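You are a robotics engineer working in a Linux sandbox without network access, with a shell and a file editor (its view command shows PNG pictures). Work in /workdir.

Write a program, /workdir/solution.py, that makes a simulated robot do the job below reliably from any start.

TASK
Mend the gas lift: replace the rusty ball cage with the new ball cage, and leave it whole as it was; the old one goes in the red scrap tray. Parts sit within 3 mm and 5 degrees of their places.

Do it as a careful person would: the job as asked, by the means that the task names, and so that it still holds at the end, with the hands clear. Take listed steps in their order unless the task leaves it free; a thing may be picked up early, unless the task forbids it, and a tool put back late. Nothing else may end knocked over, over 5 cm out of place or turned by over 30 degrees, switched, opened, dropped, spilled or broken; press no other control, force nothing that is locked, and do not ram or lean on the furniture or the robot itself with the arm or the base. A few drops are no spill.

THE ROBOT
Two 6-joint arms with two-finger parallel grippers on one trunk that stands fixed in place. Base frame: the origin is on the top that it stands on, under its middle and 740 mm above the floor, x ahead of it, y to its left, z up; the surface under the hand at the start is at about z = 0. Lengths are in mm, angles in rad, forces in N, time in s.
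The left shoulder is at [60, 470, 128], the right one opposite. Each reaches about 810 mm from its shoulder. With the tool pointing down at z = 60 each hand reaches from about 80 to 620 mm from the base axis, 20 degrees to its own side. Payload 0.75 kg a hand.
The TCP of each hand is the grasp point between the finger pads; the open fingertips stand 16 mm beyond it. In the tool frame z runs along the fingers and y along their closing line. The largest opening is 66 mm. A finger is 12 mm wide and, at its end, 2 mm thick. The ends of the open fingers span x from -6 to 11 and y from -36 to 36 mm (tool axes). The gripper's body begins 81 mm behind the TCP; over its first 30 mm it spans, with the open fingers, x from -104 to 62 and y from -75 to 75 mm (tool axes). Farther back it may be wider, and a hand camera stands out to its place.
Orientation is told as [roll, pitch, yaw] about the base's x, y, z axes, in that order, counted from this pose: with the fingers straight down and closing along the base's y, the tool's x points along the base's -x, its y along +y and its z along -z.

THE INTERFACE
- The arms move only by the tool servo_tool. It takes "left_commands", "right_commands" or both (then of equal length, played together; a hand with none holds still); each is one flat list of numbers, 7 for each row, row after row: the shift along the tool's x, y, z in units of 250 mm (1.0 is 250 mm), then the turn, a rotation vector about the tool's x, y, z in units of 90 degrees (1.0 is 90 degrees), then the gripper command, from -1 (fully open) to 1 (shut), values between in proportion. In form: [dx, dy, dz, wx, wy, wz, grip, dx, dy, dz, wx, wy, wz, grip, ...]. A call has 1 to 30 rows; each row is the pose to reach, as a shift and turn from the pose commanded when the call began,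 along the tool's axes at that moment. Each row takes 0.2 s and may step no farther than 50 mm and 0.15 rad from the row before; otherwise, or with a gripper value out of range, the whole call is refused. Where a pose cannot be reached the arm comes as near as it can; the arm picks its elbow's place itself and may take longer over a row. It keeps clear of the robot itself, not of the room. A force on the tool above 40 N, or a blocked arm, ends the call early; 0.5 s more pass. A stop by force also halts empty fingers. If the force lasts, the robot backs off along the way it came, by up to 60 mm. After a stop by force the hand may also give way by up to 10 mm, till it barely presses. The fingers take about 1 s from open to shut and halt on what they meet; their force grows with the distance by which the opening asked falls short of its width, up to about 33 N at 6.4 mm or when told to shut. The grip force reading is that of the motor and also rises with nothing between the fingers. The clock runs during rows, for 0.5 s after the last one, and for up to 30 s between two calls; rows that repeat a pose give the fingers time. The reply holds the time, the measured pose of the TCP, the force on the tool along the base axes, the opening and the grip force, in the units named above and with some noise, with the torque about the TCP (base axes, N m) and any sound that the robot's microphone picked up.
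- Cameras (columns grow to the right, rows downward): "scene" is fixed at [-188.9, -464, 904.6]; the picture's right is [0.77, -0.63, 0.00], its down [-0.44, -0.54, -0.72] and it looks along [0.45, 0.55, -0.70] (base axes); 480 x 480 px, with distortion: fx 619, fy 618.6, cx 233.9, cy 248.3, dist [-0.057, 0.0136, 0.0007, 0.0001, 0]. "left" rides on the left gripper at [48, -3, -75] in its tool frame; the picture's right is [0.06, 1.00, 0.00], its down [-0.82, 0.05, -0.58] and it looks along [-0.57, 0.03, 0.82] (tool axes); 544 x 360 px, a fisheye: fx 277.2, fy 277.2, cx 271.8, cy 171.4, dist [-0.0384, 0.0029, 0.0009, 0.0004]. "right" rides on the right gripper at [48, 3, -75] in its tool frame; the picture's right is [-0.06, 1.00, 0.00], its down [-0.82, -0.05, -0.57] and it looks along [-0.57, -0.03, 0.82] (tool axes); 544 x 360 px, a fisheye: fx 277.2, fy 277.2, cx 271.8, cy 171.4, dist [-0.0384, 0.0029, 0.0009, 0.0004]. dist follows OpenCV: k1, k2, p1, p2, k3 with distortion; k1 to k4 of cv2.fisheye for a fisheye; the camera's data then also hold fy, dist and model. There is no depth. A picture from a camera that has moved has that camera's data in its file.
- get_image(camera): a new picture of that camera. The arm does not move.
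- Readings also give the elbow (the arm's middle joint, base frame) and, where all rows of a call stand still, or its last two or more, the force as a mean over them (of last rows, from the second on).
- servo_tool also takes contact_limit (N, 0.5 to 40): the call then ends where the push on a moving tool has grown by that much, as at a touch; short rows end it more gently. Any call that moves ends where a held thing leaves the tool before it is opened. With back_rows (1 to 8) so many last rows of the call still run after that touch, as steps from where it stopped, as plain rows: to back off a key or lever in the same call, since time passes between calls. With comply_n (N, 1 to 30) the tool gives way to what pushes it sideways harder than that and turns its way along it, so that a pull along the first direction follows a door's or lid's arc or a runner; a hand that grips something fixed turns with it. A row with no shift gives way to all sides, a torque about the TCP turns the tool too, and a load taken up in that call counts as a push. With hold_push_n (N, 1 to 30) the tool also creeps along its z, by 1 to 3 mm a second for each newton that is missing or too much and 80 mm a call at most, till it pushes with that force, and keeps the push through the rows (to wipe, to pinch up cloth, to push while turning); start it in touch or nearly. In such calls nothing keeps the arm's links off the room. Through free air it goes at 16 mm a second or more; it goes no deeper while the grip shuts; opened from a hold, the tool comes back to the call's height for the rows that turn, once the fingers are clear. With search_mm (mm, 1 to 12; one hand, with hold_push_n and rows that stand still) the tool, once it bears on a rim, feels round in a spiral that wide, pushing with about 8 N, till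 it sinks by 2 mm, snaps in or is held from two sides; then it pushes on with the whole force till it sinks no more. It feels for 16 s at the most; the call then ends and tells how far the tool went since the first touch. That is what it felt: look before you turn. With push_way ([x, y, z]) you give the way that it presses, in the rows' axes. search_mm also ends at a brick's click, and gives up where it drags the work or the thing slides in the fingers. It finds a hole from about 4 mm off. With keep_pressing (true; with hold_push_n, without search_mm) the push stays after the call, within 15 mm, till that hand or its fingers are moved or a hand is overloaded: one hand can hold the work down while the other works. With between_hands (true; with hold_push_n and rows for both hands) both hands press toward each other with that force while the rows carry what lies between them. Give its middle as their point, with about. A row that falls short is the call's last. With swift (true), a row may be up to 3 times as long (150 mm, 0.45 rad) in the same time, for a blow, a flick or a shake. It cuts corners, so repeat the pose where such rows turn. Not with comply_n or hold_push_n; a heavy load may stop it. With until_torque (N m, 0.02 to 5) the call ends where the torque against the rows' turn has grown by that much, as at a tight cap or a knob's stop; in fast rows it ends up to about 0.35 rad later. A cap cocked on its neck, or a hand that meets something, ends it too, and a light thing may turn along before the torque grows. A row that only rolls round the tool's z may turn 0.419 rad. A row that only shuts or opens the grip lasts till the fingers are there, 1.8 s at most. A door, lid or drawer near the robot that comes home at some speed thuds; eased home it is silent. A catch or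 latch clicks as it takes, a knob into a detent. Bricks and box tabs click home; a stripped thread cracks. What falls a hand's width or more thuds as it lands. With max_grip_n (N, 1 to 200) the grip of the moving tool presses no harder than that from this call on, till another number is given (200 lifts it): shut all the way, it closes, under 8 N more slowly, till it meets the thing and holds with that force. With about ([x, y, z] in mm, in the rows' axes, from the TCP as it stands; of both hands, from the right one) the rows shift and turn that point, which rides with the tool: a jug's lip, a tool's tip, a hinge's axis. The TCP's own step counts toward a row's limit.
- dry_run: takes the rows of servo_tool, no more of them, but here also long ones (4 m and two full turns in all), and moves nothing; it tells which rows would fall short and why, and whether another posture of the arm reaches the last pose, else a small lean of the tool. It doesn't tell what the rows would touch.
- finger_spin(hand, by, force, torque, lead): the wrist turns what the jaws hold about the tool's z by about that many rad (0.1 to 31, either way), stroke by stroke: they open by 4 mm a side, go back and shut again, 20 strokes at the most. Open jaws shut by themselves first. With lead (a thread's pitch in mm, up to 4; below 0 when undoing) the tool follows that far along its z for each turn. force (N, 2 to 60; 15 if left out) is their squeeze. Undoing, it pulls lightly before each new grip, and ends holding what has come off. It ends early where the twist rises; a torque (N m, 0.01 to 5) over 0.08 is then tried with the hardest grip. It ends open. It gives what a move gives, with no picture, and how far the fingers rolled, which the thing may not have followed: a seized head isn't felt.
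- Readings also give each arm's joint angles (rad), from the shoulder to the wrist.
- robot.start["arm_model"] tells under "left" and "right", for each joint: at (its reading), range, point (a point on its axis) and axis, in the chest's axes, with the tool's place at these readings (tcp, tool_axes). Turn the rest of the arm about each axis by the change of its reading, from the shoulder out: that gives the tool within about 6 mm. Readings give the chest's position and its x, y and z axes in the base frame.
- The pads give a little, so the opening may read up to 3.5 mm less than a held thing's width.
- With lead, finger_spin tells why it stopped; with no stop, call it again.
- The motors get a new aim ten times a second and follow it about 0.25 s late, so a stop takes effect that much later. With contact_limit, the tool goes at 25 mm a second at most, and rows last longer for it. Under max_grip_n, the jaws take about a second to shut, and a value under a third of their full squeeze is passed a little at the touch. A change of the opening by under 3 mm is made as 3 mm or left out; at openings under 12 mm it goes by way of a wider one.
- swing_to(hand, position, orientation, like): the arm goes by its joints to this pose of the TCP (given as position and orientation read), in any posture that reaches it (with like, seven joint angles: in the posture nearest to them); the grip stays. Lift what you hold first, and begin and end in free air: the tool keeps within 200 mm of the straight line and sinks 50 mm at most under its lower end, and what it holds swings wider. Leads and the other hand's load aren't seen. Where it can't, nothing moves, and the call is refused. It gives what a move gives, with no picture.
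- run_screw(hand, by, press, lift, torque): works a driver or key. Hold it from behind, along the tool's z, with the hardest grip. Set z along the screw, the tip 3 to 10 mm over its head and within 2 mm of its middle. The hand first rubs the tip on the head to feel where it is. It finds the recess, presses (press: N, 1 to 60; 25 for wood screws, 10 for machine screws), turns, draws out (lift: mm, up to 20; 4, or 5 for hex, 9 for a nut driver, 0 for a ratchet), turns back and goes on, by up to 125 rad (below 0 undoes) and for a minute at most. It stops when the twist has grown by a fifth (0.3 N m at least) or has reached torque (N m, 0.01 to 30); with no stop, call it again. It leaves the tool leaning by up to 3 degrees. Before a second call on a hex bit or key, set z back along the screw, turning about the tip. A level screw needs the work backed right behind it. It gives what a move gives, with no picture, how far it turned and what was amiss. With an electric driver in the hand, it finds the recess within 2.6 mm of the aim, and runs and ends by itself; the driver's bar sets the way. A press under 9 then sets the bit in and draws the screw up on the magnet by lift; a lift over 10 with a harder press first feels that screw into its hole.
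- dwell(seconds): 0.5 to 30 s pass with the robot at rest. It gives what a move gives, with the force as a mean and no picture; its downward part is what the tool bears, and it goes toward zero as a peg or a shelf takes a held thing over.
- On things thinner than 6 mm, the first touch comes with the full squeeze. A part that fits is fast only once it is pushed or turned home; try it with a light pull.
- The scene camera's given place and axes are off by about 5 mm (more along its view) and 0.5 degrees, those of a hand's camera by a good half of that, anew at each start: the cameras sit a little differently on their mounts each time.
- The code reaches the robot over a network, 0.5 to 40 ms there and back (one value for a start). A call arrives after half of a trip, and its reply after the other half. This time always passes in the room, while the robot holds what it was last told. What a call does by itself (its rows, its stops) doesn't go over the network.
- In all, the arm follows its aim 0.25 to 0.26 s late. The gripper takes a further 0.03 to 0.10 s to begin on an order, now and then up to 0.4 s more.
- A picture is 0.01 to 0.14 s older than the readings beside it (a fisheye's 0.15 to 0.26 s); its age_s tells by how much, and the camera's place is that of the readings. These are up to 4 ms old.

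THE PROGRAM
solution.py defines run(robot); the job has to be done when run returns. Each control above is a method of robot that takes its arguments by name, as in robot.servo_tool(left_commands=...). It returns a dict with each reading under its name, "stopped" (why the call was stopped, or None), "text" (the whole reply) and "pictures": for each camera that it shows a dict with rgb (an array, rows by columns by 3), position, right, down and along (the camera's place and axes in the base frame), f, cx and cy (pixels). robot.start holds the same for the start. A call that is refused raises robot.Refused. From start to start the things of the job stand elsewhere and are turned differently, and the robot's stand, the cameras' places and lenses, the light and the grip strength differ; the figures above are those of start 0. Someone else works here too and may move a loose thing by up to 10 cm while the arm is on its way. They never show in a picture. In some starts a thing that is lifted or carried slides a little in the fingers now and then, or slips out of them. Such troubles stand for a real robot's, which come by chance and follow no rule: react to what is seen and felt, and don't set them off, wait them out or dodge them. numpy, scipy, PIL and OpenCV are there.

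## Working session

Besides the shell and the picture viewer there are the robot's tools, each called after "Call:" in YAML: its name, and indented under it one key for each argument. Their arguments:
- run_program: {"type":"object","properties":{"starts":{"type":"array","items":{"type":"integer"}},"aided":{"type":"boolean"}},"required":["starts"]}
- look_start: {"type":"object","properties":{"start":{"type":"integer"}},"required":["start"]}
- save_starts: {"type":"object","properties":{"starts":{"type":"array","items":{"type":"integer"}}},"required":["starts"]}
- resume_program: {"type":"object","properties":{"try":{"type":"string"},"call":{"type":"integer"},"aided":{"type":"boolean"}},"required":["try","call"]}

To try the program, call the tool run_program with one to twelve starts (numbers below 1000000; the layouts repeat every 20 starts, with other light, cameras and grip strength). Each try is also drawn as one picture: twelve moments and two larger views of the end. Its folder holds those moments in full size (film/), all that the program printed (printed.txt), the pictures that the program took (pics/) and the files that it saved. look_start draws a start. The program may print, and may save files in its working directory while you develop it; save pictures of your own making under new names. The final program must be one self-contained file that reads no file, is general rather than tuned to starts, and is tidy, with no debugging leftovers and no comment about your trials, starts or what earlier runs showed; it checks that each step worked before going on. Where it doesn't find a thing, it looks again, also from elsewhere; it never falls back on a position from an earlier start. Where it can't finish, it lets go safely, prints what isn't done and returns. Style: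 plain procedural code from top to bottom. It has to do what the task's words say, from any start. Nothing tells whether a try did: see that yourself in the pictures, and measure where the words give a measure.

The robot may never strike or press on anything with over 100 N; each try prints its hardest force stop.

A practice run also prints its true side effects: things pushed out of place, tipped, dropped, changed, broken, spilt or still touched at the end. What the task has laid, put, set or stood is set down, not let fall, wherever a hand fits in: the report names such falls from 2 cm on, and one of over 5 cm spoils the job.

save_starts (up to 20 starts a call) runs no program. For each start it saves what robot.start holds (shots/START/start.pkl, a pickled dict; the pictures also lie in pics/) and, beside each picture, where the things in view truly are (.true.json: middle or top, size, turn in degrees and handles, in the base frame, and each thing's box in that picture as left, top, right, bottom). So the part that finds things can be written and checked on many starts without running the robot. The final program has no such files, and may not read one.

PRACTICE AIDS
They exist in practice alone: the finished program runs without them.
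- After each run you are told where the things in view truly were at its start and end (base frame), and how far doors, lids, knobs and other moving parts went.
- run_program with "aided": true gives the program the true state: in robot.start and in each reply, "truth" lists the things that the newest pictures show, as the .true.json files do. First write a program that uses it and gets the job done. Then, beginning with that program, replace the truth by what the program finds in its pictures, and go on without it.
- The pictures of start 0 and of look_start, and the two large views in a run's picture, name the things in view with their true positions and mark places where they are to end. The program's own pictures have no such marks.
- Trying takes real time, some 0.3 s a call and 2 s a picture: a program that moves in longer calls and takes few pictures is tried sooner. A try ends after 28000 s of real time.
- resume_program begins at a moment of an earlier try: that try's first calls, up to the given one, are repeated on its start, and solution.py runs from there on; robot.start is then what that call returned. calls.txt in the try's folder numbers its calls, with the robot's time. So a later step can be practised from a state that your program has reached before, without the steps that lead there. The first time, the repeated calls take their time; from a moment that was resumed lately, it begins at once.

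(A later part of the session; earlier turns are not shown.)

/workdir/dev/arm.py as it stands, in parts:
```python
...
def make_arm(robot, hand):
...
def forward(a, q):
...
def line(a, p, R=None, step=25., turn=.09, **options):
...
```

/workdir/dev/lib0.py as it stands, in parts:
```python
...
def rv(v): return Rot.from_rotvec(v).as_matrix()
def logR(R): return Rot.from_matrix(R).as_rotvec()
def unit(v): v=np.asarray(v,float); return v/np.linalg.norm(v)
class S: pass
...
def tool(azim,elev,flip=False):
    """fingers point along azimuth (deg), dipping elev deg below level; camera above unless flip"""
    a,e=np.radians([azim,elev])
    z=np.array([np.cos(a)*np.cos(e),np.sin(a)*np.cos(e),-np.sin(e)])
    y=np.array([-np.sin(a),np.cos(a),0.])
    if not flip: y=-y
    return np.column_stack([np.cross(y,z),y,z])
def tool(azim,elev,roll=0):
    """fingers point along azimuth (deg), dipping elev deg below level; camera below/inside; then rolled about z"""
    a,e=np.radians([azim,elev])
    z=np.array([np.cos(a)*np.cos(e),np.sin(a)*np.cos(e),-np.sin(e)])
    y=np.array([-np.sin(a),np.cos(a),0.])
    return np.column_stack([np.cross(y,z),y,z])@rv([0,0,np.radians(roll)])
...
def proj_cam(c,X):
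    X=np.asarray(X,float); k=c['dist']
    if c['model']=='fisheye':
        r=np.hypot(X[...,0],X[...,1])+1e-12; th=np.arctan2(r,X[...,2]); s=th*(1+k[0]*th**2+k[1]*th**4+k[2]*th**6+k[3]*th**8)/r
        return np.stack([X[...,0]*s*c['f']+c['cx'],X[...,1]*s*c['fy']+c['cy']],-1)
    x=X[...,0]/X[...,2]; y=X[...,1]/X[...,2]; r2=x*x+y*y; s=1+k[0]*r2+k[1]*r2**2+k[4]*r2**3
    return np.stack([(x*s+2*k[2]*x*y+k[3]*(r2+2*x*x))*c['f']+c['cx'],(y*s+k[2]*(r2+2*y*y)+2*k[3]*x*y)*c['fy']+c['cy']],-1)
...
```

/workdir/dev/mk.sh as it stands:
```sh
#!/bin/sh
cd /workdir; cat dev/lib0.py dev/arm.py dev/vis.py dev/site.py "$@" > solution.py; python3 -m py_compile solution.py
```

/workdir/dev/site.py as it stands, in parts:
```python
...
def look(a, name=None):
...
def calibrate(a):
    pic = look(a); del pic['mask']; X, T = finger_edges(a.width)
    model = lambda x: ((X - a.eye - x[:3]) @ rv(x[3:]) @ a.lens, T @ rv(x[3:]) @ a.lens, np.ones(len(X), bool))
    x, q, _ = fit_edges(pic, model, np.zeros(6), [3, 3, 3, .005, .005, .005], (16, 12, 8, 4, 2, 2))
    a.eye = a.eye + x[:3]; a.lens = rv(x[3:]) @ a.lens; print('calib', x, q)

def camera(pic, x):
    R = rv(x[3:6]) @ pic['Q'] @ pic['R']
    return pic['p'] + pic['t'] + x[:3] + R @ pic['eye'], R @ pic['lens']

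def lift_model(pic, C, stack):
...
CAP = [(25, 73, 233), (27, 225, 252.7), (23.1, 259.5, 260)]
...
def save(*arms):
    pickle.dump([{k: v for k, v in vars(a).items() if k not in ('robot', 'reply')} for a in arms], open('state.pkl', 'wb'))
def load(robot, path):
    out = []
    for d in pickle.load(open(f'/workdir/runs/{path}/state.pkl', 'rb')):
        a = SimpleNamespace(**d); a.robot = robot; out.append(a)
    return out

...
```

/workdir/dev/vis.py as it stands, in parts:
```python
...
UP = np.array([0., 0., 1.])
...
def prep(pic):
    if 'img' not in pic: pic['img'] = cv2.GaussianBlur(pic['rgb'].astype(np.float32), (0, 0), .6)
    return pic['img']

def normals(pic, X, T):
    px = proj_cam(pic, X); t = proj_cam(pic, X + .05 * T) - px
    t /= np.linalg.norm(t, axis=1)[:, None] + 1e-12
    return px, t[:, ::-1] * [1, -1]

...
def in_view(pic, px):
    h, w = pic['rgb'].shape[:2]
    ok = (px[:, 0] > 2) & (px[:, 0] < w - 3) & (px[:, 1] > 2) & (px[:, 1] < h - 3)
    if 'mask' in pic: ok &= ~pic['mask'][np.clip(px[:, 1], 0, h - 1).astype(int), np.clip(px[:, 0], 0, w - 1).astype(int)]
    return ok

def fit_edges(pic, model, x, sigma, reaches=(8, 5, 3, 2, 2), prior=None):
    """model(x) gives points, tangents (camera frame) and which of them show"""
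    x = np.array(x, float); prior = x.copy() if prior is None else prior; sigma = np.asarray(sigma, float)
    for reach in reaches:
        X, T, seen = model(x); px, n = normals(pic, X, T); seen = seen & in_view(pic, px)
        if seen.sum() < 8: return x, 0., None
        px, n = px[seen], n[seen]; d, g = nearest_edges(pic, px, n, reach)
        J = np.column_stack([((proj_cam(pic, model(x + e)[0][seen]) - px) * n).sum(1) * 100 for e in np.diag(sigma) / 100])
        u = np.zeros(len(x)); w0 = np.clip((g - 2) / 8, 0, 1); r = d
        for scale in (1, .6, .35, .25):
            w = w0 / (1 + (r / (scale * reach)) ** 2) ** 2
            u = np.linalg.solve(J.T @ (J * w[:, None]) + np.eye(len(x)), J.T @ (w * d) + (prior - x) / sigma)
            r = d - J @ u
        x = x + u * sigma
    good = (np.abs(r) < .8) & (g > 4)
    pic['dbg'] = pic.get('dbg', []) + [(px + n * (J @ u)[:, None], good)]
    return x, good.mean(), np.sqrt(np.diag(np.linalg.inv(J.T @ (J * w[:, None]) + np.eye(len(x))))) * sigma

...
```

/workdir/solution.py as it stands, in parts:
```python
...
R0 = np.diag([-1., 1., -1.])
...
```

View /workdir/v/a.png

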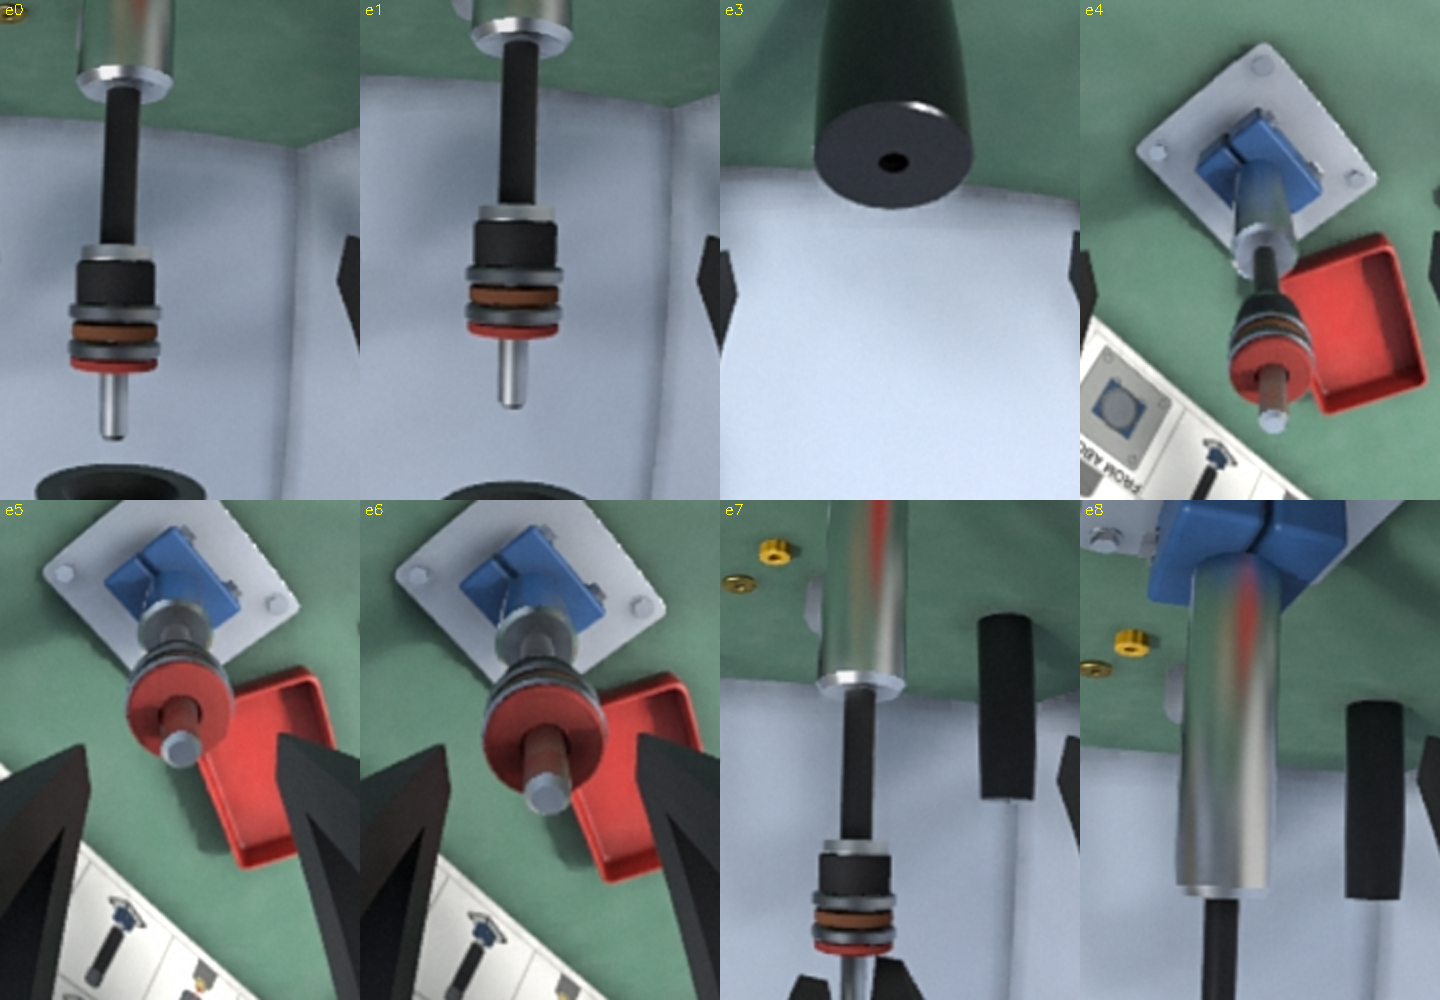

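```bash
cd /workdir
cat > dev/e9.py <<'EOF'
def run(robot):
    a=make_arm(robot,'right')
    C=np.array([t['centre'] for t in robot.start['truth'] if t['name']=='outer column'][0])*[1,1,0]
    d=C-[60,-470,0]; az=np.degrees(np.arctan2(d[1],d[0])); u=unit(d); v=np.cross(UP,u)
    line(a,[250,-400,250],tool(20,90)); calibrate(a); k=0
    line(a,C-u*100+UP*310,tool(az,90))
    for du,dv,z,da,el,roll in [(-60,0,310,0,90,0),(0,0,290,0,90,0),(0,0,285,0,90,0),(-60,0,310,0,90,0),(-40,0,300,0,90,50),(-40,0,300,0,90,-50),(-150,0,390,0,75,0),(-220,0,400,0,60,0),(-170,-120,300,25,70,0),(-200,0,200,0,70,0),(-200,0,100,0,80,0),(-170,-120,100,25,85,0),(-200,0,300,0,90,0)]:
        line(a,C+u*du+v*dv+UP*z,tool(az+da,el,roll)); pic=look(a); pic['C']=C; pic['F']=a.force; pickle.dump(pic,open(f'k{k}.pkl','wb')); k+=1
    save(a)
EOF
dev/mk.sh dev/e9.py
```

```text
(no output)
```

Call:
run_program:
  starts: [1,2,3,5,9]
  aided: true

```text
start 1: the program ran to its end; ended at 34 s after 29 calls; force stops 0; side effects: none; picture: runs/011_start1/film.png
truly, at the start (base frame, mm): new ball cage middle [238.0, 12.0, 22.0], turned -90.0 degrees; outer column middle [358.0, -157.0, 153.0], turned -90.0 degrees; column end cap middle [358.0, -157.0, 243.0], turned -90.0 degrees; red scrap tray top [366.0, -19.0, 4.0], turned -95.0 degrees; arm pad middle [413.0, 378.0, 37.0], turned -90.0 degrees; pad plate middle [491.0, 378.0, 21.0], turned -90.0 degrees; height trigger middle [298.0, 738.0, 31.0], turned -90.0 degrees; armrest column middle [438.0, 764.0, 105.0], turned -90.0 degrees; armrest leaflet middle [637.0, 533.0, 133.0], turned -90.0 degrees; post collar middle [363.0, 778.0, 24.0], turned -90.0 degrees
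truly, at the end (base frame, mm): new ball cage middle [238.0, 12.0, 22.0], turned -90.0 degrees; outer column middle [358.0, -157.0, 153.0], turned -90.0 degrees; column end cap middle [358.0, -157.0, 243.0], turned -90.0 degrees; red scrap tray top [366.0, -19.0, 4.0], turned -95.0 degrees; arm pad middle [413.0, 378.0, 37.0], turned -90.0 degrees; pad plate middle [491.0, 378.0, 21.0], turned -90.0 degrees; height trigger middle [298.0, 738.0, 31.0], turned -90.0 degrees; armrest column middle [438.0, 764.0, 105.0], turned -90.0 degrees; armrest leaflet middle [637.0, 533.0, 133.0], turned -90.0 degrees; scrap tray middle [366.0, -19.0, 14.0], turned -95.0 degrees; post collar middle [363.0, 778.0, 24.0], turned -90.0 degrees
calib [-2.18  0.95  1.69 -0.   -0.   -0.  ] 0.9910714285714286

start 2: the program ran to its end; ended at 33 s after 29 calls; force stops 0; side effects: none; picture: runs/011_start2/film.png
truly, at the start (base frame, mm): new ball cage middle [167.0, 83.0, 22.0], turned -90.0 degrees; outer column middle [287.0, -87.0, 153.0], turned -90.0 degrees; column end cap middle [287.0, -86.0, 243.0], turned -90.0 degrees; red scrap tray top [287.0, 102.0, 4.0], turned -59.0 degrees; arm pad middle [342.0, 449.0, 37.0], turned -90.0 degrees; pad plate middle [420.0, 449.0, 21.0], turned -90.0 degrees; armrest leaflet middle [566.0, 604.0, 133.0], turned -90.0 degrees; armrest column middle [367.0, 835.0, 105.0], turned -90.0 degrees
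truly, at the end (base frame, mm): new ball cage middle [167.0, 83.0, 22.0], turned -90.0 degrees; outer column middle [287.0, -87.0, 153.0], turned -90.0 degrees; column end cap middle [287.0, -86.0, 243.0], turned -90.0 degrees; red scrap tray top [287.0, 102.0, 4.0], turned -59.0 degrees; arm pad middle [342.0, 449.0, 37.0], turned -90.0 degrees; pad plate middle [420.0, 449.0, 21.0], turned -90.0 degrees; armrest leaflet middle [566.0, 604.0, 133.0], turned -90.0 degrees; armrest column middle [367.0, 835.0, 105.0], turned -90.0 degrees
calib [ 2.21  0.17 -4.04  0.    0.    0.  ] 0.9910714285714286

start 3: the program ran to its end; ended at 35 s after 29 calls; force stops 0; side effects: none; picture: runs/011_start3/film.png
truly, at the start (base frame, mm): new ball cage middle [167.0, 12.0, 22.0], turned -90.0 degrees; outer column middle [287.0, -157.0, 153.0], turned -90.0 degrees; column end cap middle [287.0, -157.0, 243.0], turned -90.0 degrees; red scrap tray top [264.0, 73.0, 4.0], turned -101.0 degrees; arm pad middle [342.0, 378.0, 37.0], turned -90.0 degrees; pad plate middle [420.0, 378.0, 21.0], turned -90.0 degrees; armrest leaflet middle [566.0, 533.0, 133.0], turned -90.0 degrees; armrest column middle [367.0, 764.0, 105.0], turned -90.0 degrees; height trigger middle [227.0, 738.0, 31.0], turned -90.0 degrees; post collar middle [292.0, 778.0, 24.0], turned -90.0 degrees
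truly, at the end (base frame, mm): new ball cage middle [167.0, 12.0, 22.0], turned -90.0 degrees; outer column middle [287.0, -157.0, 153.0], turned -90.0 degrees; column end cap middle [287.0, -157.0, 243.0], turned -90.0 degrees; red scrap tray top [264.0, 73.0, 4.0], turned -101.0 degrees; arm pad middle [342.0, 378.0, 37.0], turned -90.0 degrees; pad plate middle [420.0, 378.0, 21.0], turned -90.0 degrees; armrest leaflet middle [566.0, 533.0, 133.0], turned -90.0 degrees; armrest column middle [367.0, 764.0, 105.0], turned -90.0 degrees; height trigger middle [227.0, 738.0, 31.0], turned -90.0 degrees; post collar middle [292.0, 778.0, 24.0], turned -90.0 degrees
calib [ 1.73  0.4   2.03 -0.    0.    0.  ] 1.0

start 5: the program ran to its end; ended at 34 s after 29 calls; force stops 0; side effects: none; picture: runs/011_start5/film.png
truly, at the start (base frame, mm): new ball cage middle [132.0, 47.0, 22.0], turned -90.0 degrees; outer column middle [252.0, -122.0, 153.0], turned -90.0 degrees; column end cap middle [252.0, -122.0, 243.0], turned -90.0 degrees; red scrap tray top [238.0, 99.0, 4.0], turned -76.0 degrees; arm pad middle [307.0, 413.0, 37.0], turned -90.0 degrees; pad plate middle [385.0, 413.0, 21.0], turned -90.0 degrees; armrest leaflet middle [531.0, 568.0, 133.0], turned -90.0 degrees; armrest column middle [332.0, 799.0, 105.0], turned -90.0 degrees; height trigger middle [192.0, 773.0, 31.0], turned -90.0 degrees
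truly, at the end (base frame, mm): new ball cage middle [132.0, 47.0, 22.0], turned -90.0 degrees; outer column middle [252.0, -122.0, 153.0], turned -90.0 degrees; column end cap middle [252.0, -122.0, 243.0], turned -90.0 degrees; red scrap tray top [238.0, 99.0, 4.0], turned -76.0 degrees; arm pad middle [307.0, 413.0, 37.0], turned -90.0 degrees; pad plate middle [385.0, 413.0, 21.0], turned -90.0 degrees; armrest leaflet middle [531.0, 568.0, 133.0], turned -90.0 degrees; armrest column middle [332.0, 799.0, 105.0], turned -90.0 degrees; height trigger middle [192.0, 773.0, 31.0], turned -90.0 degrees
calib [-3.63  3.44 -1.82 -0.    0.    0.  ] 1.0

start 9: the program ran to its end; ended at 32 s after 29 calls; force stops 0; side effects: none; picture: runs/011_start9/film.png
truly, at the start (base frame, mm): new ball cage middle [96.0, 83.0, 22.0], turned -90.0 degrees; outer column middle [217.0, -87.0, 153.0], turned -90.0 degrees; column end cap middle [216.0, -86.0, 243.0], turned -90.0 degrees; red scrap tray top [208.0, 113.0, 4.0], turned -61.0 degrees; arm pad middle [271.0, 449.0, 37.0], turned -90.0 degrees; pad plate middle [349.0, 449.0, 21.0], turned -90.0 degrees; armrest leaflet middle [495.0, 604.0, 133.0], turned -90.0 degrees; armrest column middle [296.0, 835.0, 105.0], turned -90.0 degrees
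truly, at the end (base frame, mm): new ball cage middle [96.0, 83.0, 22.0], turned -90.0 degrees; outer column middle [217.0, -87.0, 153.0], turned -90.0 degrees; column end cap middle [216.0, -86.0, 243.0], turned -90.0 degrees; red scrap tray top [208.0, 113.0, 4.0], turned -61.0 degrees; arm pad middle [271.0, 449.0, 37.0], turned -90.0 degrees; pad plate middle [349.0, 449.0, 21.0], turned -90.0 degrees; armrest leaflet middle [495.0, 604.0, 133.0], turned -90.0 degrees; armrest column middle [296.0, 835.0, 105.0], turned -90.0 degrees; scrap tray middle [208.0, 113.0, 14.0], turned -61.0 degrees
calib [-1.49 -0.69 -1.    0.    0.   -0.  ] 0.9910714285714286
```

```bash
cd /workdir; cat > /tmp/t4.py <<'EOF'
import sys,time; sys.path.insert(0,'/workdir/dev')
from lib0 import *
for f in ('arm','vis','site'): exec(open(f'/workdir/dev/{f}.py').read())
def edge_field(pic):
    if 'field' not in pic:
        img=cv2.GaussianBlur(prep(pic),(0,0),.8)
        gx,gy=cv2.Sobel(img,-1,1,0)/8,cv2.Sobel(img,-1,0,1)/8
        f=np.dstack([(gx*gx-gy*gy).sum(2),2*(gx*gy).sum(2)]); m=np.linalg.norm(f,axis=2,keepdims=True)
        f=f/(m+12)
        if 'mask' in pic: f[pic['mask']]=0
        pic['field']=f
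    return pic['field']
def match(pic,px,n):
    f=cv2.remap(edge_field(pic),px[...,0].astype(np.float32),px[...,1].astype(np.float32),cv2.INTER_LINEAR)
    c=f[...,0]*(n[...,0]**2-n[...,1]**2)+f[...,1]*2*n[...,0]*n[...,1]
    return (c*np.abs(c)).mean(-1)
def best_shift(pic,px,n,radius):
    g=np.arange(-radius,radius+1,1.5); S=np.stack(np.meshgrid(g,g),-1).reshape(-1,2)
    s=match(pic,px[None]+S[:,None],n[None]); k=s.argmax(); return S[k],s[k]
def wide(pic,C):
    model=lift_model(pic,C,CAP); x=np.zeros(6); sig=np.array([6,6,6,.06,.06,.06])
    for radius in (36,8):
        X,T,seen=model(x); px,n=normals(pic,X,T); seen&=in_view(pic,px)
        eye,Rc=camera(pic,x); W=X@Rc.T+eye; tgt=px.copy(); use=np.zeros(len(X),bool)
        for grp in (W[:,2]<10,W[:,2]>220):
            m=grp&seen
            if m.sum()>15: s,sc=best_shift(pic,px[m],n[m],radius); tgt[m]+=s; use|=m
        J=np.column_stack([(proj_cam(pic,model(x+e)[0][use])-px[use]).ravel()*100 for e in np.diag(sig)/100])/12
        x=x+sig*np.linalg.solve(J.T@J+np.eye(6),J.T@(tgt-px)[use].ravel()/12-x/sig)
    return fit_edges(pic,model,x,sig,(6,4,3,2,2),prior=np.zeros(6))
if __name__=='__main__':
  out={}
  for s in (1,2,3,5,9):
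    print('start',s); out[s]=[]
    for k in range(13):
        pic=pickle.load(open(f'/workdir/runs/011_start{s}/k{k}.pkl','rb'))
        x,q,sd=wide(pic,pic['C']); out[s].append((pic['q'],pic['p'],pic['R'],x,q,sd,pic['F']))
        if s in(1,5): print(k,round(q,2),x[:3],np.degrees(x[3:]),'sd',sd[:3],np.degrees(sd[3:]))
        elif k==0: print(k,round(q,2),x[:3],np.degrees(x[3:]))
  pickle.dump(out,open('/tmp/cal.pkl','wb'))
EOF
python3 /tmp/t4.py
```

```text
start 1
0 0.83 [ 0.14 -1.36  1.61] [-1.27 -1.32  0.54] sd [0.43 0.41 0.39] [0.07 0.07 0.41]
1 0.83 [-0.33 -0.68  0.79] [-1.22 -1.29  0.63] sd [0.13 0.12 0.26] [0.07 0.07 0.48]
2 0.84 [ 0.23 -0.07  0.8 ] [-1.31 -1.32  0.56] sd [0.11 0.1  0.23] [0.07 0.07 0.47]
3 0.85 [ 0.59 -0.83  1.96] [-1.16 -1.38  0.49] sd [0.43 0.41 0.37] [0.07 0.07 0.41]
4 0.85 [0.02 0.19 1.21] [-1.4  -1.6   0.44] sd [0.36 0.22 0.41] [0.06 0.09 0.38]
5 0.85 [ 1.36 -1.23  1.46] [-1.46 -0.93  0.42] sd [0.29 0.35 0.41] [0.08 0.06 0.42]
6 0.79 [-0.18 -2.32  3.1 ] [-1.24 -1.32 -0.08] sd [1.46 1.39 0.66] [0.12 0.13 0.54]
7 0.78 [-0.51 -3.98  4.06] [-1.32 -1.33 -0.4 ] sd [2.54 2.39 0.7 ] [0.17 0.17 0.71]
8 0.72 [-1.31 -4.72 -0.14] [-2.06 -0.27  1.03] sd [1.67 1.42 0.54] [0.25 0.09 0.45]
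9 0.76 [ 1.19 -2.53  1.14] [-1.42 -1.49  1.31] sd [1.34 1.27 0.86] [0.21 0.2  0.45]
10 0.95 [ 1.53  0.36 -1.48] [-1.   -1.84  2.08] sd [1.32 1.25 1.28] [0.3  0.28 0.46]
11 0.9 [-0.89 -2.72 -1.56] [-1.68 -0.9   2.15] sd [1.49 0.91 2.09] [0.6  0.24 0.39]
12 0.79 [ 0.25 -3.7   2.12] [-1.18 -1.5   0.61] sd [1.51 1.44 0.39] [0.14 0.14 0.5 ]
start 2
0 0.83 [-1.14  0.24  2.35] [ 0.34 -1.7  -2.61]
start 3
0 0.79 [ 5.17 -5.73  1.31] [-2.63 -2.18 -2.01]
start 5
0 0.87 [-7.72 -2.47  1.29] [2.35 3.49 1.55] sd [0.47 0.42 0.39] [0.08 0.07 0.42]
1 0.81 [-6.21 -2.22  1.03] [2.37 3.52 1.53] sd [0.11 0.14 0.26] [0.08 0.07 0.5 ]
2 0.82 [-5.91 -1.71  1.43] [2.39 3.42 1.4 ] sd [0.11 0.14 0.26] [0.07 0.07 0.5 ]
3 0.86 [-7.28 -1.05  1.98] [2.45 3.4  1.6 ] sd [0.49 0.45 0.41] [0.08 0.07 0.43]
4 0.83 [-7.42 -0.87  1.34] [2.26 3.42 1.4 ] sd [0.35 0.24 0.39] [0.06 0.08 0.43]
5 0.83 [-6.04 -1.8   1.83] [2.47 3.66 1.17] sd [0.37 0.43 0.45] [0.1  0.06 0.47]
6 0.81 [-9.35 -1.44  1.96] [1.77 2.72 3.03] sd [1.41 1.36 0.65] [0.13 0.11 0.51]
7 0.85 [-17.52   1.99   1.55] [2.68 3.81 5.26] sd [1.81 1.72 0.56] [0.16 0.13 0.55]
8 0.83 [-2.   -0.28  7.37] [4.93 0.22 1.12] sd [1.67 1.42 0.51] [0.24 0.08 0.46]
9 0.74 [-8.58  0.32  0.15] [4.24 2.48 0.49] sd [1.47 1.04 0.7 ] [0.23 0.11 0.44]
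10 0.77 [-7.53 -0.99 -2.21] [4.09 2.01 0.19] sd [1.58 1.03 1.  ] [0.29 0.13 0.45]
11 0.91 [-3.81 -0.35 -0.64] [ 4.49  1.3  -1.9 ] sd [1.51 1.   3.23] [0.92 0.2  0.4 ]
12 0.82 [-10.36  -2.39   0.51] [2.54 3.32 1.73] sd [1.59 1.33 0.38] [0.16 0.12 0.48]
start 9
0 0.84 [-4.35  1.33  2.67] [ 1.56  0.05 -3.01]
```

```bash
cd /workdir; python3 - <<'EOF'
s=open('/workdir/dev/vis.py').read()
s=s.replace("    good = (np.abs(r) < .8)","    pic['info'] = J.T @ (J * w[:, None]) / np.outer(sigma, sigma)\n    good = (np.abs(r) < .8)")
open('/workdir/dev/vis.py','w').write(s)
EOF
sed -i "s/x,q,sd,pic\['F'\]))/x,q,sd,pic['F'],pic['info']))/" /tmp/t4.py; python3 /tmp/t4.py >/dev/null; cat > /tmp/t5.py <<'EOF'
import sys,time; sys.path.insert(0,'/workdir/dev')
from lib0 import *
from scipy.optimize import least_squares
for f in ('arm','vis','site'): exec(open(f'/workdir/dev/{f}.py').read())
out=pickle.load(open('/tmp/cal.pkl','rb'))
for s,D in out.items():
    a=load(None,f'011_start{s}')[0]
    def grav(q):
        p,R,J=forward(a,q); return (J[:3].T@UP+J[3:].T@np.cross(-R[:,2]*120,UP))/400
    def pred(z,q):
        p0,Ra,_=forward(a,q); p,R,_=forward(a,q+z[:6]+z[6:12]*grav(q))
        B=rv(z[21:24]); p=B@(p-[60,-470,0])+[60,-470,0]; R=B@R
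        return np.r_[p+R@z[12:15]+z[18:21]-p0,logR(R@rv(z[15:18])@Ra.T)]
    for name,sg in [('dq',[.04]*6+[1e-6]*6+[.5]*3+[.005]*3+[.4,.4,.1]+[1e-6]*3),('all',[.04]*6+[.02]*6+[.5]*3+[.005]*3+[2,2,2]+[1e-2]*3),('tool',[.04]*6+[1e-6]*6+[3]*3+[.05]*3+[.4,.4,.1]+[1e-6]*3)]:
        sg=np.array(sg)
        Ls=[np.linalg.cholesky(np.linalg.inv(np.linalg.inv(d[7]+np.diag([1e-3]*3+[1]*3))+np.diag([.3**2]*3+[.0025**2]*3))).T for d in D]
        f=lambda u:np.concatenate([L@(pred(u*sg,d[0])-d[3]) for L,d in zip(Ls,D)]+[u])
        r=least_squares(f,np.zeros(24),loss='soft_l1'); z=r.x*sg
        print(s,name,round(r.cost),'dq',np.degrees(z[:6]),*( ['sag',np.degrees(z[6:12]),z[18:21],np.degrees(z[21:])] if name=='all' else ['tool',z[12:15],np.degrees(z[15:18])]))
        if name=='tool' and s in (3,5):
            for d in D[:11]: e=d[3]-pred(z,d[0]); print('   ',e[:3],np.degrees(e[3:]))
EOF
python3 /tmp/t5.py
```

```text
1 dq 27 dq [ 0.88  0.31 -0.53 -2.26  0.36 -0.47] tool [ 0.91  0.3  -0.59] [-0.3  -0.1  -0.01]
1 all 23 dq [ 0.62 -0.17 -0.82 -2.27  0.22 -0.52] sag [ 0.   -0.16 -0.64 -0.   -0.42  0.  ] [-2.27  0.79  1.25] [-0.22  0.23  0.04]
1 tool 24 dq [ 0.87  0.33 -0.43 -2.26  0.28 -0.18] tool [ 1.11  0.35 -1.23] [-0.3  -0.14 -0.29]
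2 dq 92 dq [ 0.92 -0.38  0.61 -1.67 -1.32  3.08] tool [ 2.08 -0.05 -2.3 ] [-0.2   0.05  0.03]
2 all 87 dq [ 0.85 -0.59  0.59 -1.6  -1.85  3.14] sag [ 0.   -0.28 -0.68 -0.97 -0.36  0.  ] [-0.84 -1.4   4.1 ] [ 0.02 -0.03  0.05]
2 tool 83 dq [ 0.92 -0.36  1.07 -1.57 -1.77  1.19] tool [ 2.34 -0.07 -4.93] [-0.11 -0.01  2.01]
3 dq 50 dq [ 0.96  0.13 -0.14 -3.76  0.97  2.17] tool [ 0.32 -0.17 -0.7 ] [-0.26  0.03  0.02]
3 all 37 dq [ 1.04 -0.52 -0.43 -3.76  1.03  2.22] sag [-0.    0.12 -0.56  0.44 -0.76  0.  ] [1.17 1.36 1.34] [-0.49  0.59  0.06]
3 tool 48 dq [ 0.95  0.19  0.01 -3.75  0.78  0.84] tool [ 0.91 -0.18 -1.95] [-0.27 -0.01  1.36]
    [-0.24 -0.74  0.04] [0.07 0.03 0.22]
    [-0.32  0.01  0.25] [0.1  0.03 0.27]
    [ 0.4   0.72 -0.07] [ 0.12 -0.    0.25]
    [0.69 0.14 0.7 ] [0.12 0.01 0.24]
    [0.05 0.54 0.21] [-0.24  0.07  0.23]
    [ 0.47 -0.26  0.32] [0.25 0.17 0.04]
    [-0.8  -1.42  1.19] [ 0.2   0.06 -0.08]
    [-2.   -0.57  1.01] [ 0.04  0.13 -0.8 ]
    [-1.33  1.22 -0.11] [ 0.04 -0.25  0.26]
    [ 0.98 -1.95 -2.27] [-0.15 -0.58 -0.53]
    [ 0.04  0.99 -3.59] [ 0.33 -0.45  0.02]
5 dq 96 dq [-1.34 -0.2   0.2   4.53 -0.23 -1.66] tool [ 1.25  0.07 -0.61] [ 0.13 -0.05 -0.02]
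5 all 81 dq [-1.36 -0.19 -0.25  4.7  -0.74 -1.74] sag [-0.   -0.05 -1.38  0.28 -0.55 -0.  ] [ 1.24 -5.3   3.02] [-0.14 -0.37 -0.07]
5 tool 92 dq [-1.37 -0.27  0.63  4.57 -0.52 -0.67] tool [ 1.44  0.08 -2.4 ] [ 0.17 -0.13 -1.08]
    [-0.51 -1.   -0.12] [-0.07 -0.04  0.01]
    [-0.13 -0.11 -0.48] [-0.03 -0.01  0.06]
    [ 0.25  0.38 -0.19] [-0.03 -0.11 -0.02]
    [-0.01  0.42  0.66] [ 0.06 -0.1  -0.01]
    [ 0.09 -0.18 -0.21] [ 0.   -0.19 -0.01]
    [-0.23 -0.02  0.5 ] [-0.09  0.02 -0.29]
    [-0.04 -0.77  1.39] [-0.12 -0.    0.37]
    [-7.13  2.16  1.25] [0.88 1.39 2.6 ]
    [ 0.7  -2.86  2.  ] [ 0.48 -0.13  0.25]
    [-0.86 -1.79 -1.93] [0.9  0.36 0.07]
    [ 0.32 -3.16 -3.91] [ 0.75 -0.16 -0.06]
9 dq 116 dq [ 0.52 -0.49  0.42  0.38 -1.31  4.08] tool [ 0.95 -0.11 -1.22] [-0.23 -0.04  0.03]
9 all 97 dq [ 1.06 -0.32 -0.9   0.26 -2.56  4.44] sag [ 0.   -0.34 -3.19 -0.39 -0.25 -0.  ] [ 1.6  -3.37  6.97] [0.38 0.09 0.06]
9 tool 106 dq [ 0.58 -0.41  1.41  0.46 -2.35  1.54] tool [ 1.84 -0.49 -6.87] [-0.14 -0.09  2.79]
```

```bash
cd /workdir; sed -n 11,24p runs/009_start0/printed.txt | cut -c1-110
mkdir -p src; cat > src/a_base.py <<'EOF'
from types import SimpleNamespace

import cv2
import numpy as np
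from scipy.spatial.transform import Rotation

UP = np.array([0., 0., 1.])
HOME_AXES = np.diag([-1., 1., -1.])
JOINTS = [0, 1, 3, 4, 5, 6]
FINE_JOINTS = [0, 2, 4]
STIFFNESS = np.array([80., 80., 80., 40., 40., 40.]) * 1000
OFFSET_SPREAD = np.radians([1.5, .5, .8, 3.5, 1.3, 3.])
TIP = np.array([2.5, 0., 16.])


class Trouble(Exception):
    pass


# ---------------------------------------------------------------- geometry

def unit(v):
    return np.asarray(v, float) / np.linalg.norm(v)


def turn(vector):
    return cv2.Rodrigues(np.asarray(vector, float))[0]


def turn_of(R):
    return Rotation.from_matrix(R).as_rotvec()


def at_height(p, z):
    return np.array([p[0], p[1], z], float)


def tool_axes(azimuth, dip=90.):
    """Fingers point toward the azimuth and dip below level (degrees); they close on a level line."""
    a, d = np.radians([azimuth, dip])
    z = np.array([np.cos(a) * np.cos(d), np.sin(a) * np.cos(d), -np.sin(d)])
    y = np.array([-np.sin(a), np.cos(a), 0.])
    return np.column_stack([np.cross(y, z), y, z])


# ---------------------------------------------------------------- the arm

def make_arm(robot, hand):
    model = robot.start['arm_model'][hand]
    chest = np.array(robot.start['chest position'], float)
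    arm = SimpleNamespace(
        robot=robot, hand=hand, zero=np.array(model['at'])[JOINTS], limits=np.array(model['range'])[JOINTS],
        points=np.array(model['point'])[JOINTS] + chest, axes=[unit(model['axis'][j]) for j in JOINTS],
        tcp=np.array(model['tcp']) + chest, tool=Rotation.from_matrix(np.array(model['tool_axes']).T).as_matrix(),
        offset=np.zeros(6), middle=np.zeros(6), play=np.array([3., 19., 9., 4., 6., 5.]) / 1000, way=np.zeros(6),
        grip=-1., eye=None, lens=None, held=None)
    take_reading(arm, robot.start)
    arm.aim = forward(arm, arm.q)[:2]
    return arm


def forward(arm, q):
    """Place and axes of the TCP, the Jacobian, and the joints' places."""
    R, shift, points, axes = np.eye(3), np.zeros(3), [], []
    for point, axis, angle in zip(arm.points, arm.axes, q - arm.zero):
        points.append(R @ point + shift)
        axes.append(R @ axis)
        Q = turn(axis * angle)
        shift, R = shift + R @ (point - Q @ point), R @ Q
    p, points, axes = R @ arm.tcp + shift, np.array(points), np.array(axes)
    return p, R @ arm.tool, np.vstack([np.cross(axes, p - points).T, axes.T]), points


def inverse(arm, p, R, q):
    """Motor angles that truly put the TCP there, and by how much they miss."""
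    weight = np.array([1, 1, 1, 200, 200, 200.])
    for _ in range(60):
        p1, R1, J, _ = forward(arm, q + arm.offset)
        miss = np.r_[p - p1, turn_of(R @ R1.T)] * weight
        if np.abs(miss).max() < .01:
            break
        J = J * weight[:, None]
        d = np.linalg.solve(J.T @ J + 25 * np.eye(6), J.T @ miss)
        q = np.clip(q + d * min(1, .3 / np.abs(d).max()), arm.limits[:, 0] + .04, arm.limits[:, 1] - .04)
    return q, np.linalg.norm(miss)


def take_reading(arm, reply):
    """Fuses the read pose and joint angles into one set of motor angles."""
    get = lambda name: np.array(reply[arm.hand + '_' + name], float)
    q = get('joint angles')[JOINTS]
    p, R, J, _ = forward(arm, q)
    read_axes = Rotation.from_euler('xyz', get('orientation')).as_matrix() @ HOME_AXES
    weight = 1 / np.array([.08, .08, .08, .002, .002, .002])
    miss, J = np.r_[get('position') - p, turn_of(read_axes @ R.T)] * weight, J * weight[:, None]
    arm.q = q + np.linalg.solve(J.T @ J + np.eye(6) / .0012 ** 2, J.T @ miss)
    arm.reply, arm.force, arm.width = reply, get('ft_force'), float(get('gripper_width'))
    set_offset(arm, arm.offset)


def set_offset(arm, offset):
    arm.offset = offset
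    arm.p, arm.R, arm.J, _ = forward(arm, arm.q + offset)


def send(arm, poses, **options):
    """Plays poses as rows; tells whether they all ran."""
    for k in range(0, len(poses), 30):
        (p0, R0), rows = arm.aim, []
        for p, R in poses[k:k + 30]:
            rows += [*(R0.T @ (p - p0) / 250), *(turn_of(R0.T @ R) / (np.pi / 2)), arm.grip]
        reply = arm.robot.servo_tool(**{arm.hand + '_commands': [float(x) for x in rows]}, **options)
        take_reading(arm, reply)
        if reply['stopped'] or 'approached as far' in reply['text']:
            arm.aim, arm.middle = forward(arm, arm.q)[:2], arm.middle / 2
            return False
        arm.aim = p, R
    return True


def follow(arm, path, free=True, rest=False, **options):
    """Moves along motor angles. Each joint is led by its play, which is learnt from free moves."""
    start = arm.q
    ways = np.clip(np.diff([start] + path, axis=0) / .0003, -1, 1)
    aims = [q + arm.middle + arm.play * way for q, way in zip(path, ways)]
    if len(path) > 1:
        aims.insert(0, start + arm.middle + .8 * arm.play * ways[0])
    ending = [aims[-1], path[-1] + arm.middle] if rest else []
    if not send(arm, [forward(arm, q)[:2] for q in aims + ending], **options):
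        return False
    if free:
        way, lag = ways[-1], aims[-1] - arm.q
        moved = (np.abs(way) == 1) & ((np.abs(arm.q - start) > .0015) | (len(path) > 3))
        surplus = (lag - arm.middle) * way - arm.play
        if np.abs(path[-1] - start).max() < .15:
            arm.play = np.clip(arm.play + .25 * surplus * (moved & (way * arm.way < 0)), .001, .04)
        pushed = moved | ((np.abs(way) == 1) & (surplus > 0))
        arm.middle = arm.middle + pushed * (.7 if len(path) == 1 else 1) * (lag - arm.play * way - arm.middle)
        arm.way = np.where(moved, way, arm.way)
    return True


def plan(arm, p, R, stride=30.):
    """Motor angles along the straight line to a pose, or None."""
    swing = turn_of(arm.R.T @ R)
    count = int(np.ceil(max(np.linalg.norm(p - arm.p) / stride, np.linalg.norm(swing) / .09, 1)))
    path = [arm.q]
    for k in range(1, count + 1):
        q, miss = inverse(arm, arm.p + (p - arm.p) * k / count, arm.R @ turn(swing * k / count), path[-1])
        if miss > 2:
            return None
        path.append(q)
    return path[1:]


def move(arm, p, R=None, stride=30., rest=True, **options):
    path = plan(arm, p, arm.R if R is None else R, stride)
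    return path is not None and follow(arm, path, rest=rest, **options)


def nudge(arm, shift, **options):
    """A short shift of the TCP by the three joints with the least play."""
    J = arm.J[:3, FINE_JOINTS]
    angles = np.linalg.solve(J, shift)
    q = arm.q.copy()
    q[FINE_JOINTS] += angles * (np.abs(angles) * np.linalg.norm(J, axis=0) > .12)
    return follow(arm, [q], **options)
EOF
cat > src/dev.py <<'EOF'

# ---- dev only
import pickle, time, traceback
np.set_printoptions(precision=2, suppress=True, linewidth=170)
EOF
cat > dev/e10.py <<'EOF'
def run(robot):
    a=make_arm(robot,'right'); rng=np.random.default_rng(0); L=[]
    def log(): L.append((a.aim,a.q,a.J,a.force,a.reply['right_wrist_torque']))
    for P,R in [(np.array([287,-157,310.]),tool_axes(54)),(np.array([300,-400,60.]),tool_axes(16))]:
        move(a,at_height(P,310),R); move(a,P,R); print('arr',a.p-P, a.play*1000,a.middle*1000)
        for k in range(5):
            T=P+rng.normal(0,6,3); move(a,T,R,rest=False); log(); s=f'move {a.p-T}'
            for i in range(4):
                nudge(a,T-a.p); log(); s+=f' {a.p-T}'
            print(s)
        print(a.play*1000,a.middle*1000); s=''
        for i in range(12):
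            T=T-UP; nudge(a,T-a.p); log(); s+=f' {np.round(a.p-T,1)}'
        print(s)
        for k in range(4):
            T=P+rng.normal(0,6,3); move(a,T,R); print('rest',a.p-T,a.force,end=' '); p=a.p; take_reading(a,robot.dwell(seconds=3)); print(a.p-p)
        move(a,at_height(P,310),R)
    pickle.dump(L,open('L.pkl','wb'))
    A=[];B=[]
    a.offset=np.zeros(6)
    for aim,q,J,F,T in L:
        A.append(inverse(a,*aim,q)[0]-q); B.append(J.T@np.r_[F,np.array(T)*1000]/1000)
    A=np.array(A);B=np.array(B)
    print('k',[(round(np.polyfit(A[:,j],B[:,j],1)[0],1),round(np.corrcoef(A[:,j],B[:,j])[0,1],2)) for j in range(6)])
EOF
cat src/a_base.py src/dev.py dev/e10.py > solution.py
```

```text
z237       t=82.7 p=[ 290.6 -155.8  251.1] F=[0.6, 0.0, 3.1] w=35.5 gf=0.0 
[ 287.72 -156.59  235.87]
z235       t=83.7 p=[ 290.5 -156.8  250.2] F=[6.0, 9.1, 4.2] w=35.5 gf=0.0 
[ 287.57 -157.53  234.97]
z233       t=85.0 p=[ 289.7 -156.   248.9] F=[4.4, 6.5, 2.0] w=35.5 gf=0.1 
[ 286.81 -156.64  233.66]
z231       t=86.3 p=[ 289.3 -155.8  248.8] F=[1.0, 2.7, 17.0] w=35.5 gf=0.1 
[ 286.39 -156.43  233.56]
z229       t=87.9 p=[ 289.3 -155.9  248.8] F=[0.4, 3.3, 20.2] w=35.5 gf=0.1 
[ 286.44 -156.46  233.54]
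ease       t=88.8 p=[ 289.1 -156.2  250.9] F=[-1.2, -3.1, -1.9] w=35.5 gf=0.0 
grip       t=89.8 p=[ 289.5 -156.3  251.1] F=[-0.5, -1.7, -0.5] w=26.3 gf=32.7 
up         t=92.5 p=[ 290.4 -155.8  277.7] F=[-4.8, -7.6, -5.9] w=26.3 gf=32.8 
z4         t=100.3 p=[ 253.6 -390.9   19. ] F=[-0.2, 1.3, 4.0] w=26.3 gf=33.2 
```

Call:
run_program:
  starts: [5]
  aided: true

```text
start 5: the program ran to its end; ended at 109 s after 96 calls; force stops 0; side effects: none; picture: runs/012_start5/film.png
truly, at the start (base frame, mm): new ball cage middle [132.0, 47.0, 22.0], turned -90.0 degrees; outer column middle [252.0, -122.0, 153.0], turned -90.0 degrees; column end cap middle [252.0, -122.0, 243.0], turned -90.0 degrees; red scrap tray top [238.0, 99.0, 4.0], turned -76.0 degrees; arm pad middle [307.0, 413.0, 37.0], turned -90.0 degrees; pad plate middle [385.0, 413.0, 21.0], turned -90.0 degrees; armrest leaflet middle [531.0, 568.0, 133.0], turned -90.0 degrees; armrest column middle [332.0, 799.0, 105.0], turned -90.0 degrees; height trigger middle [192.0, 773.0, 31.0], turned -90.0 degrees
truly, at the end (base frame, mm): new ball cage middle [132.0, 47.0, 22.0], turned -90.0 degrees; outer column middle [252.0, -122.0, 153.0], turned -90.0 degrees; column end cap middle [252.0, -122.0, 243.0], turned -90.0 degrees; red scrap tray top [238.0, 99.0, 4.0], turned -76.0 degrees; arm pad middle [307.0, 413.0, 37.0], turned -90.0 degrees; pad plate middle [385.0, 413.0, 21.0], turned -90.0 degrees; armrest leaflet middle [531.0, 568.0, 133.0], turned -90.0 degrees; armrest column middle [332.0, 799.0, 105.0], turned -90.0 degrees; height trigger middle [192.0, 773.0, 31.0], turned -90.0 degrees
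1.38 -0.6   0.99] [ 3.55 18.2   9.    4.    4.74  3.27] [ -6.01 -13.41  -2.28   8.56   0.76  -2.22]
move [ 0.04 -0.11 -1.14] [-0.35 -0.41  0.65] [-0.16  0.87 -0.05] [-0.06  0.19 -0.05] [-0.06  0.1  -0.04]
move [0.16 0.01 0.53] [-0.64  0.3  -0.17] [ 1.16 -0.31  2.82] [-0.53  1.71  2.24] [-0.63 -0.79 -1.07]
move [ 0.07  0.51 -2.38] [-0.32  0.51 -0.58] [ 1.06 -0.19 -0.28] [ 0.18 -0.36  0.42] [-0.73  0.4  -0.68]
move [0.47 0.14 2.14] [-0.31  0.04  1.15] [-0.71 -0.46 -0.75] [ 0.1  -0.47 -0.05] [ 0.39 -0.07  0.15]
move [ 0.24 -0.68  1.08] [-0.96  0.6  -2.63] [-0.55 -0.99  2.87] [-0.15 -0.17  0.39] [-0.26  0.01 -0.54]
[ 2.51 19.07  8.74  4.8   3.59  4.15] [ -5.23 -17.44   0.63  12.59  -3.24  -1.62]
 [-0.1  0.3  0.3] [ 0.3  0.3 -0.2] [-0.2 -0.4  0.5] [-0.2 -0.4  1.4] [-0.3 -0.4  0.3] [-0.1  0.3  0.2] [ 0.2 -0.2 -0.6] [-0.7  0.8 -0. ] [ 0.2 -0.2 -1.8] [-0.2 -0.2  0.5] [-0.2  0.8  0.1] [-0.4  0.5  0.8]
rest [-0.73 -1.23 -0.21] [-3.8 -3.6 -6.6] [-0.18  0.31  0.81]
rest [-0.48 -0.44  1.16] [-3.1 -4.8 -5.3] [-0.01  0.08  0.5 ]
rest [ 1.39  2.58 -1.12] [6.1 8.1 7.2] [-0.1 -0.2 -0.2]
rest [-0.63 -1.86  0.96] [-5.1 -5.4 -8.2] [-0.09 -0.09  1.11]
arr [-0.58 -0.88 -2.42] [ 2.54 22.03 10.82  4.11  2.38  4.24] [ -4.28 -11.7    7.16   5.96  -8.15  -0.  ]
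move [ 0.61 -0.25  2.48] [-0.98 -0.65 -0.43] [1.63 0.46 1.36] [-1.27 -0.04 -1.33] [-0.67 -0.15 -0.53]
move [ 0.57  0.67 -0.06] [ 0.36  0.36 -0.27] [-0.24 -0.03  0.05] [ 0.67 -0.44  0.43] [-1.33 -1.04 -1.56]
move [-1.64 -0.28 -1.24] [ 0.35  0.22 -0.04] [0.36 0.1  0.16] [0.36 0.12 0.16] [0.16 0.24 0.15]
move [1.34 0.38 1.57] [-1.37 -0.32 -0.3 ] [-0.48 -0.22 -0.39] [-0.09 -0.12 -0.18] [ 0.22 -0.31  0.11]
move [ 0.43  0.27 -1.87] [ 0.15 -0.24  0.4 ] [-0.57 -0.44 -0.3 ] [1.24 1.05 1.02] [ 0.23 -0.15  0.21]
[ 2.38 15.7   8.21  3.63  4.06  3.1 ] [ 0.55 -7.49 -0.26  5.53 -0.48 -2.93]
 [0.1 0.  0.5] [0.3 0.2 0.7] [0.3 0.2 0.2] [-0.6  0.3 -0.7] [-0.7  0.3  0.2] [ 0.4 -0.   0.2] [0.6 0.8 0.4] [-0.7  0.5 -0.7] [-0.2  0.2 -0.1] [-1.1 -0.2 -0.2] [-0.5  0.4 -0.7] [ 0.6  0.1 -0.3]
rest [0.11 0.1  0.53] [-2.3  0.1 -1.6] [0.52 0.32 0.48]
rest [2.2  0.86 2.02] [2.7 0.4 1. ] [-0.32  0.01 -0.21]
rest [-0.9  -0.17  0.15] [-1.2  0.7 -0.6] [ 0.19 -0.    0.1 ]
rest [0.74 0.13 0.35] [ 2.5  1.6 -0.2] [-0.21 -0.1  -0.2 ]
k [(np.float64(-12.0), np.float64(-0.24)), (np.float64(28.5), np.float64(0.29)), (np.float64(-200.8), np.float64(-0.9)), (np.float64(-0.8), np.float64(-0.03)), (np.float64(71.2), np.float64(0.37)), (np.float64(-4.2), np.float64(-0.43))]
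```

```bash
cd /workdir; d=$(ls -d runs/*|tail -1); head -9 $d/printed.txt
```

```text
arr [ 1.38 -0.6   0.99] [ 3.55 18.2   9.    4.    4.74  3.27] [ -6.01 -13.41  -2.28   8.56   0.76  -2.22]
move [ 0.04 -0.11 -1.14] [-0.35 -0.41  0.65] [-0.16  0.87 -0.05] [-0.06  0.19 -0.05] [-0.06  0.1  -0.04]
move [0.16 0.01 0.53] [-0.64  0.3  -0.17] [ 1.16 -0.31  2.82] [-0.53  1.71  2.24] [-0.63 -0.79 -1.07]
move [ 0.07  0.51 -2.38] [-0.32  0.51 -0.58] [ 1.06 -0.19 -0.28] [ 0.18 -0.36  0.42] [-0.73  0.4  -0.68]
move [0.47 0.14 2.14] [-0.31  0.04  1.15] [-0.71 -0.46 -0.75] [ 0.1  -0.47 -0.05] [ 0.39 -0.07  0.15]
move [ 0.24 -0.68  1.08] [-0.96  0.6  -2.63] [-0.55 -0.99  2.87] [-0.15 -0.17  0.39] [-0.26  0.01 -0.54]
[ 2.51 19.07  8.74  4.8   3.59  4.15] [ -5.23 -17.44   0.63  12.59  -3.24  -1.62]
 [-0.1  0.3  0.3] [ 0.3  0.3 -0.2] [-0.2 -0.4  0.5] [-0.2 -0.4  1.4] [-0.3 -0.4  0.3] [-0.1  0.3  0.2] [ 0.2 -0.2 -0.6] [-0.7  0.8 -0. ] [ 0.2 -0.2 -1.8] [-0.2 -0.2  0.5] [-0.2  0.8  0.1] [-0.4  0.5  0.8]
rest [-0.73 -1.23 -0.21] [-3.8 -3.6 -6.6] [-0.18  0.31  0.81]
```

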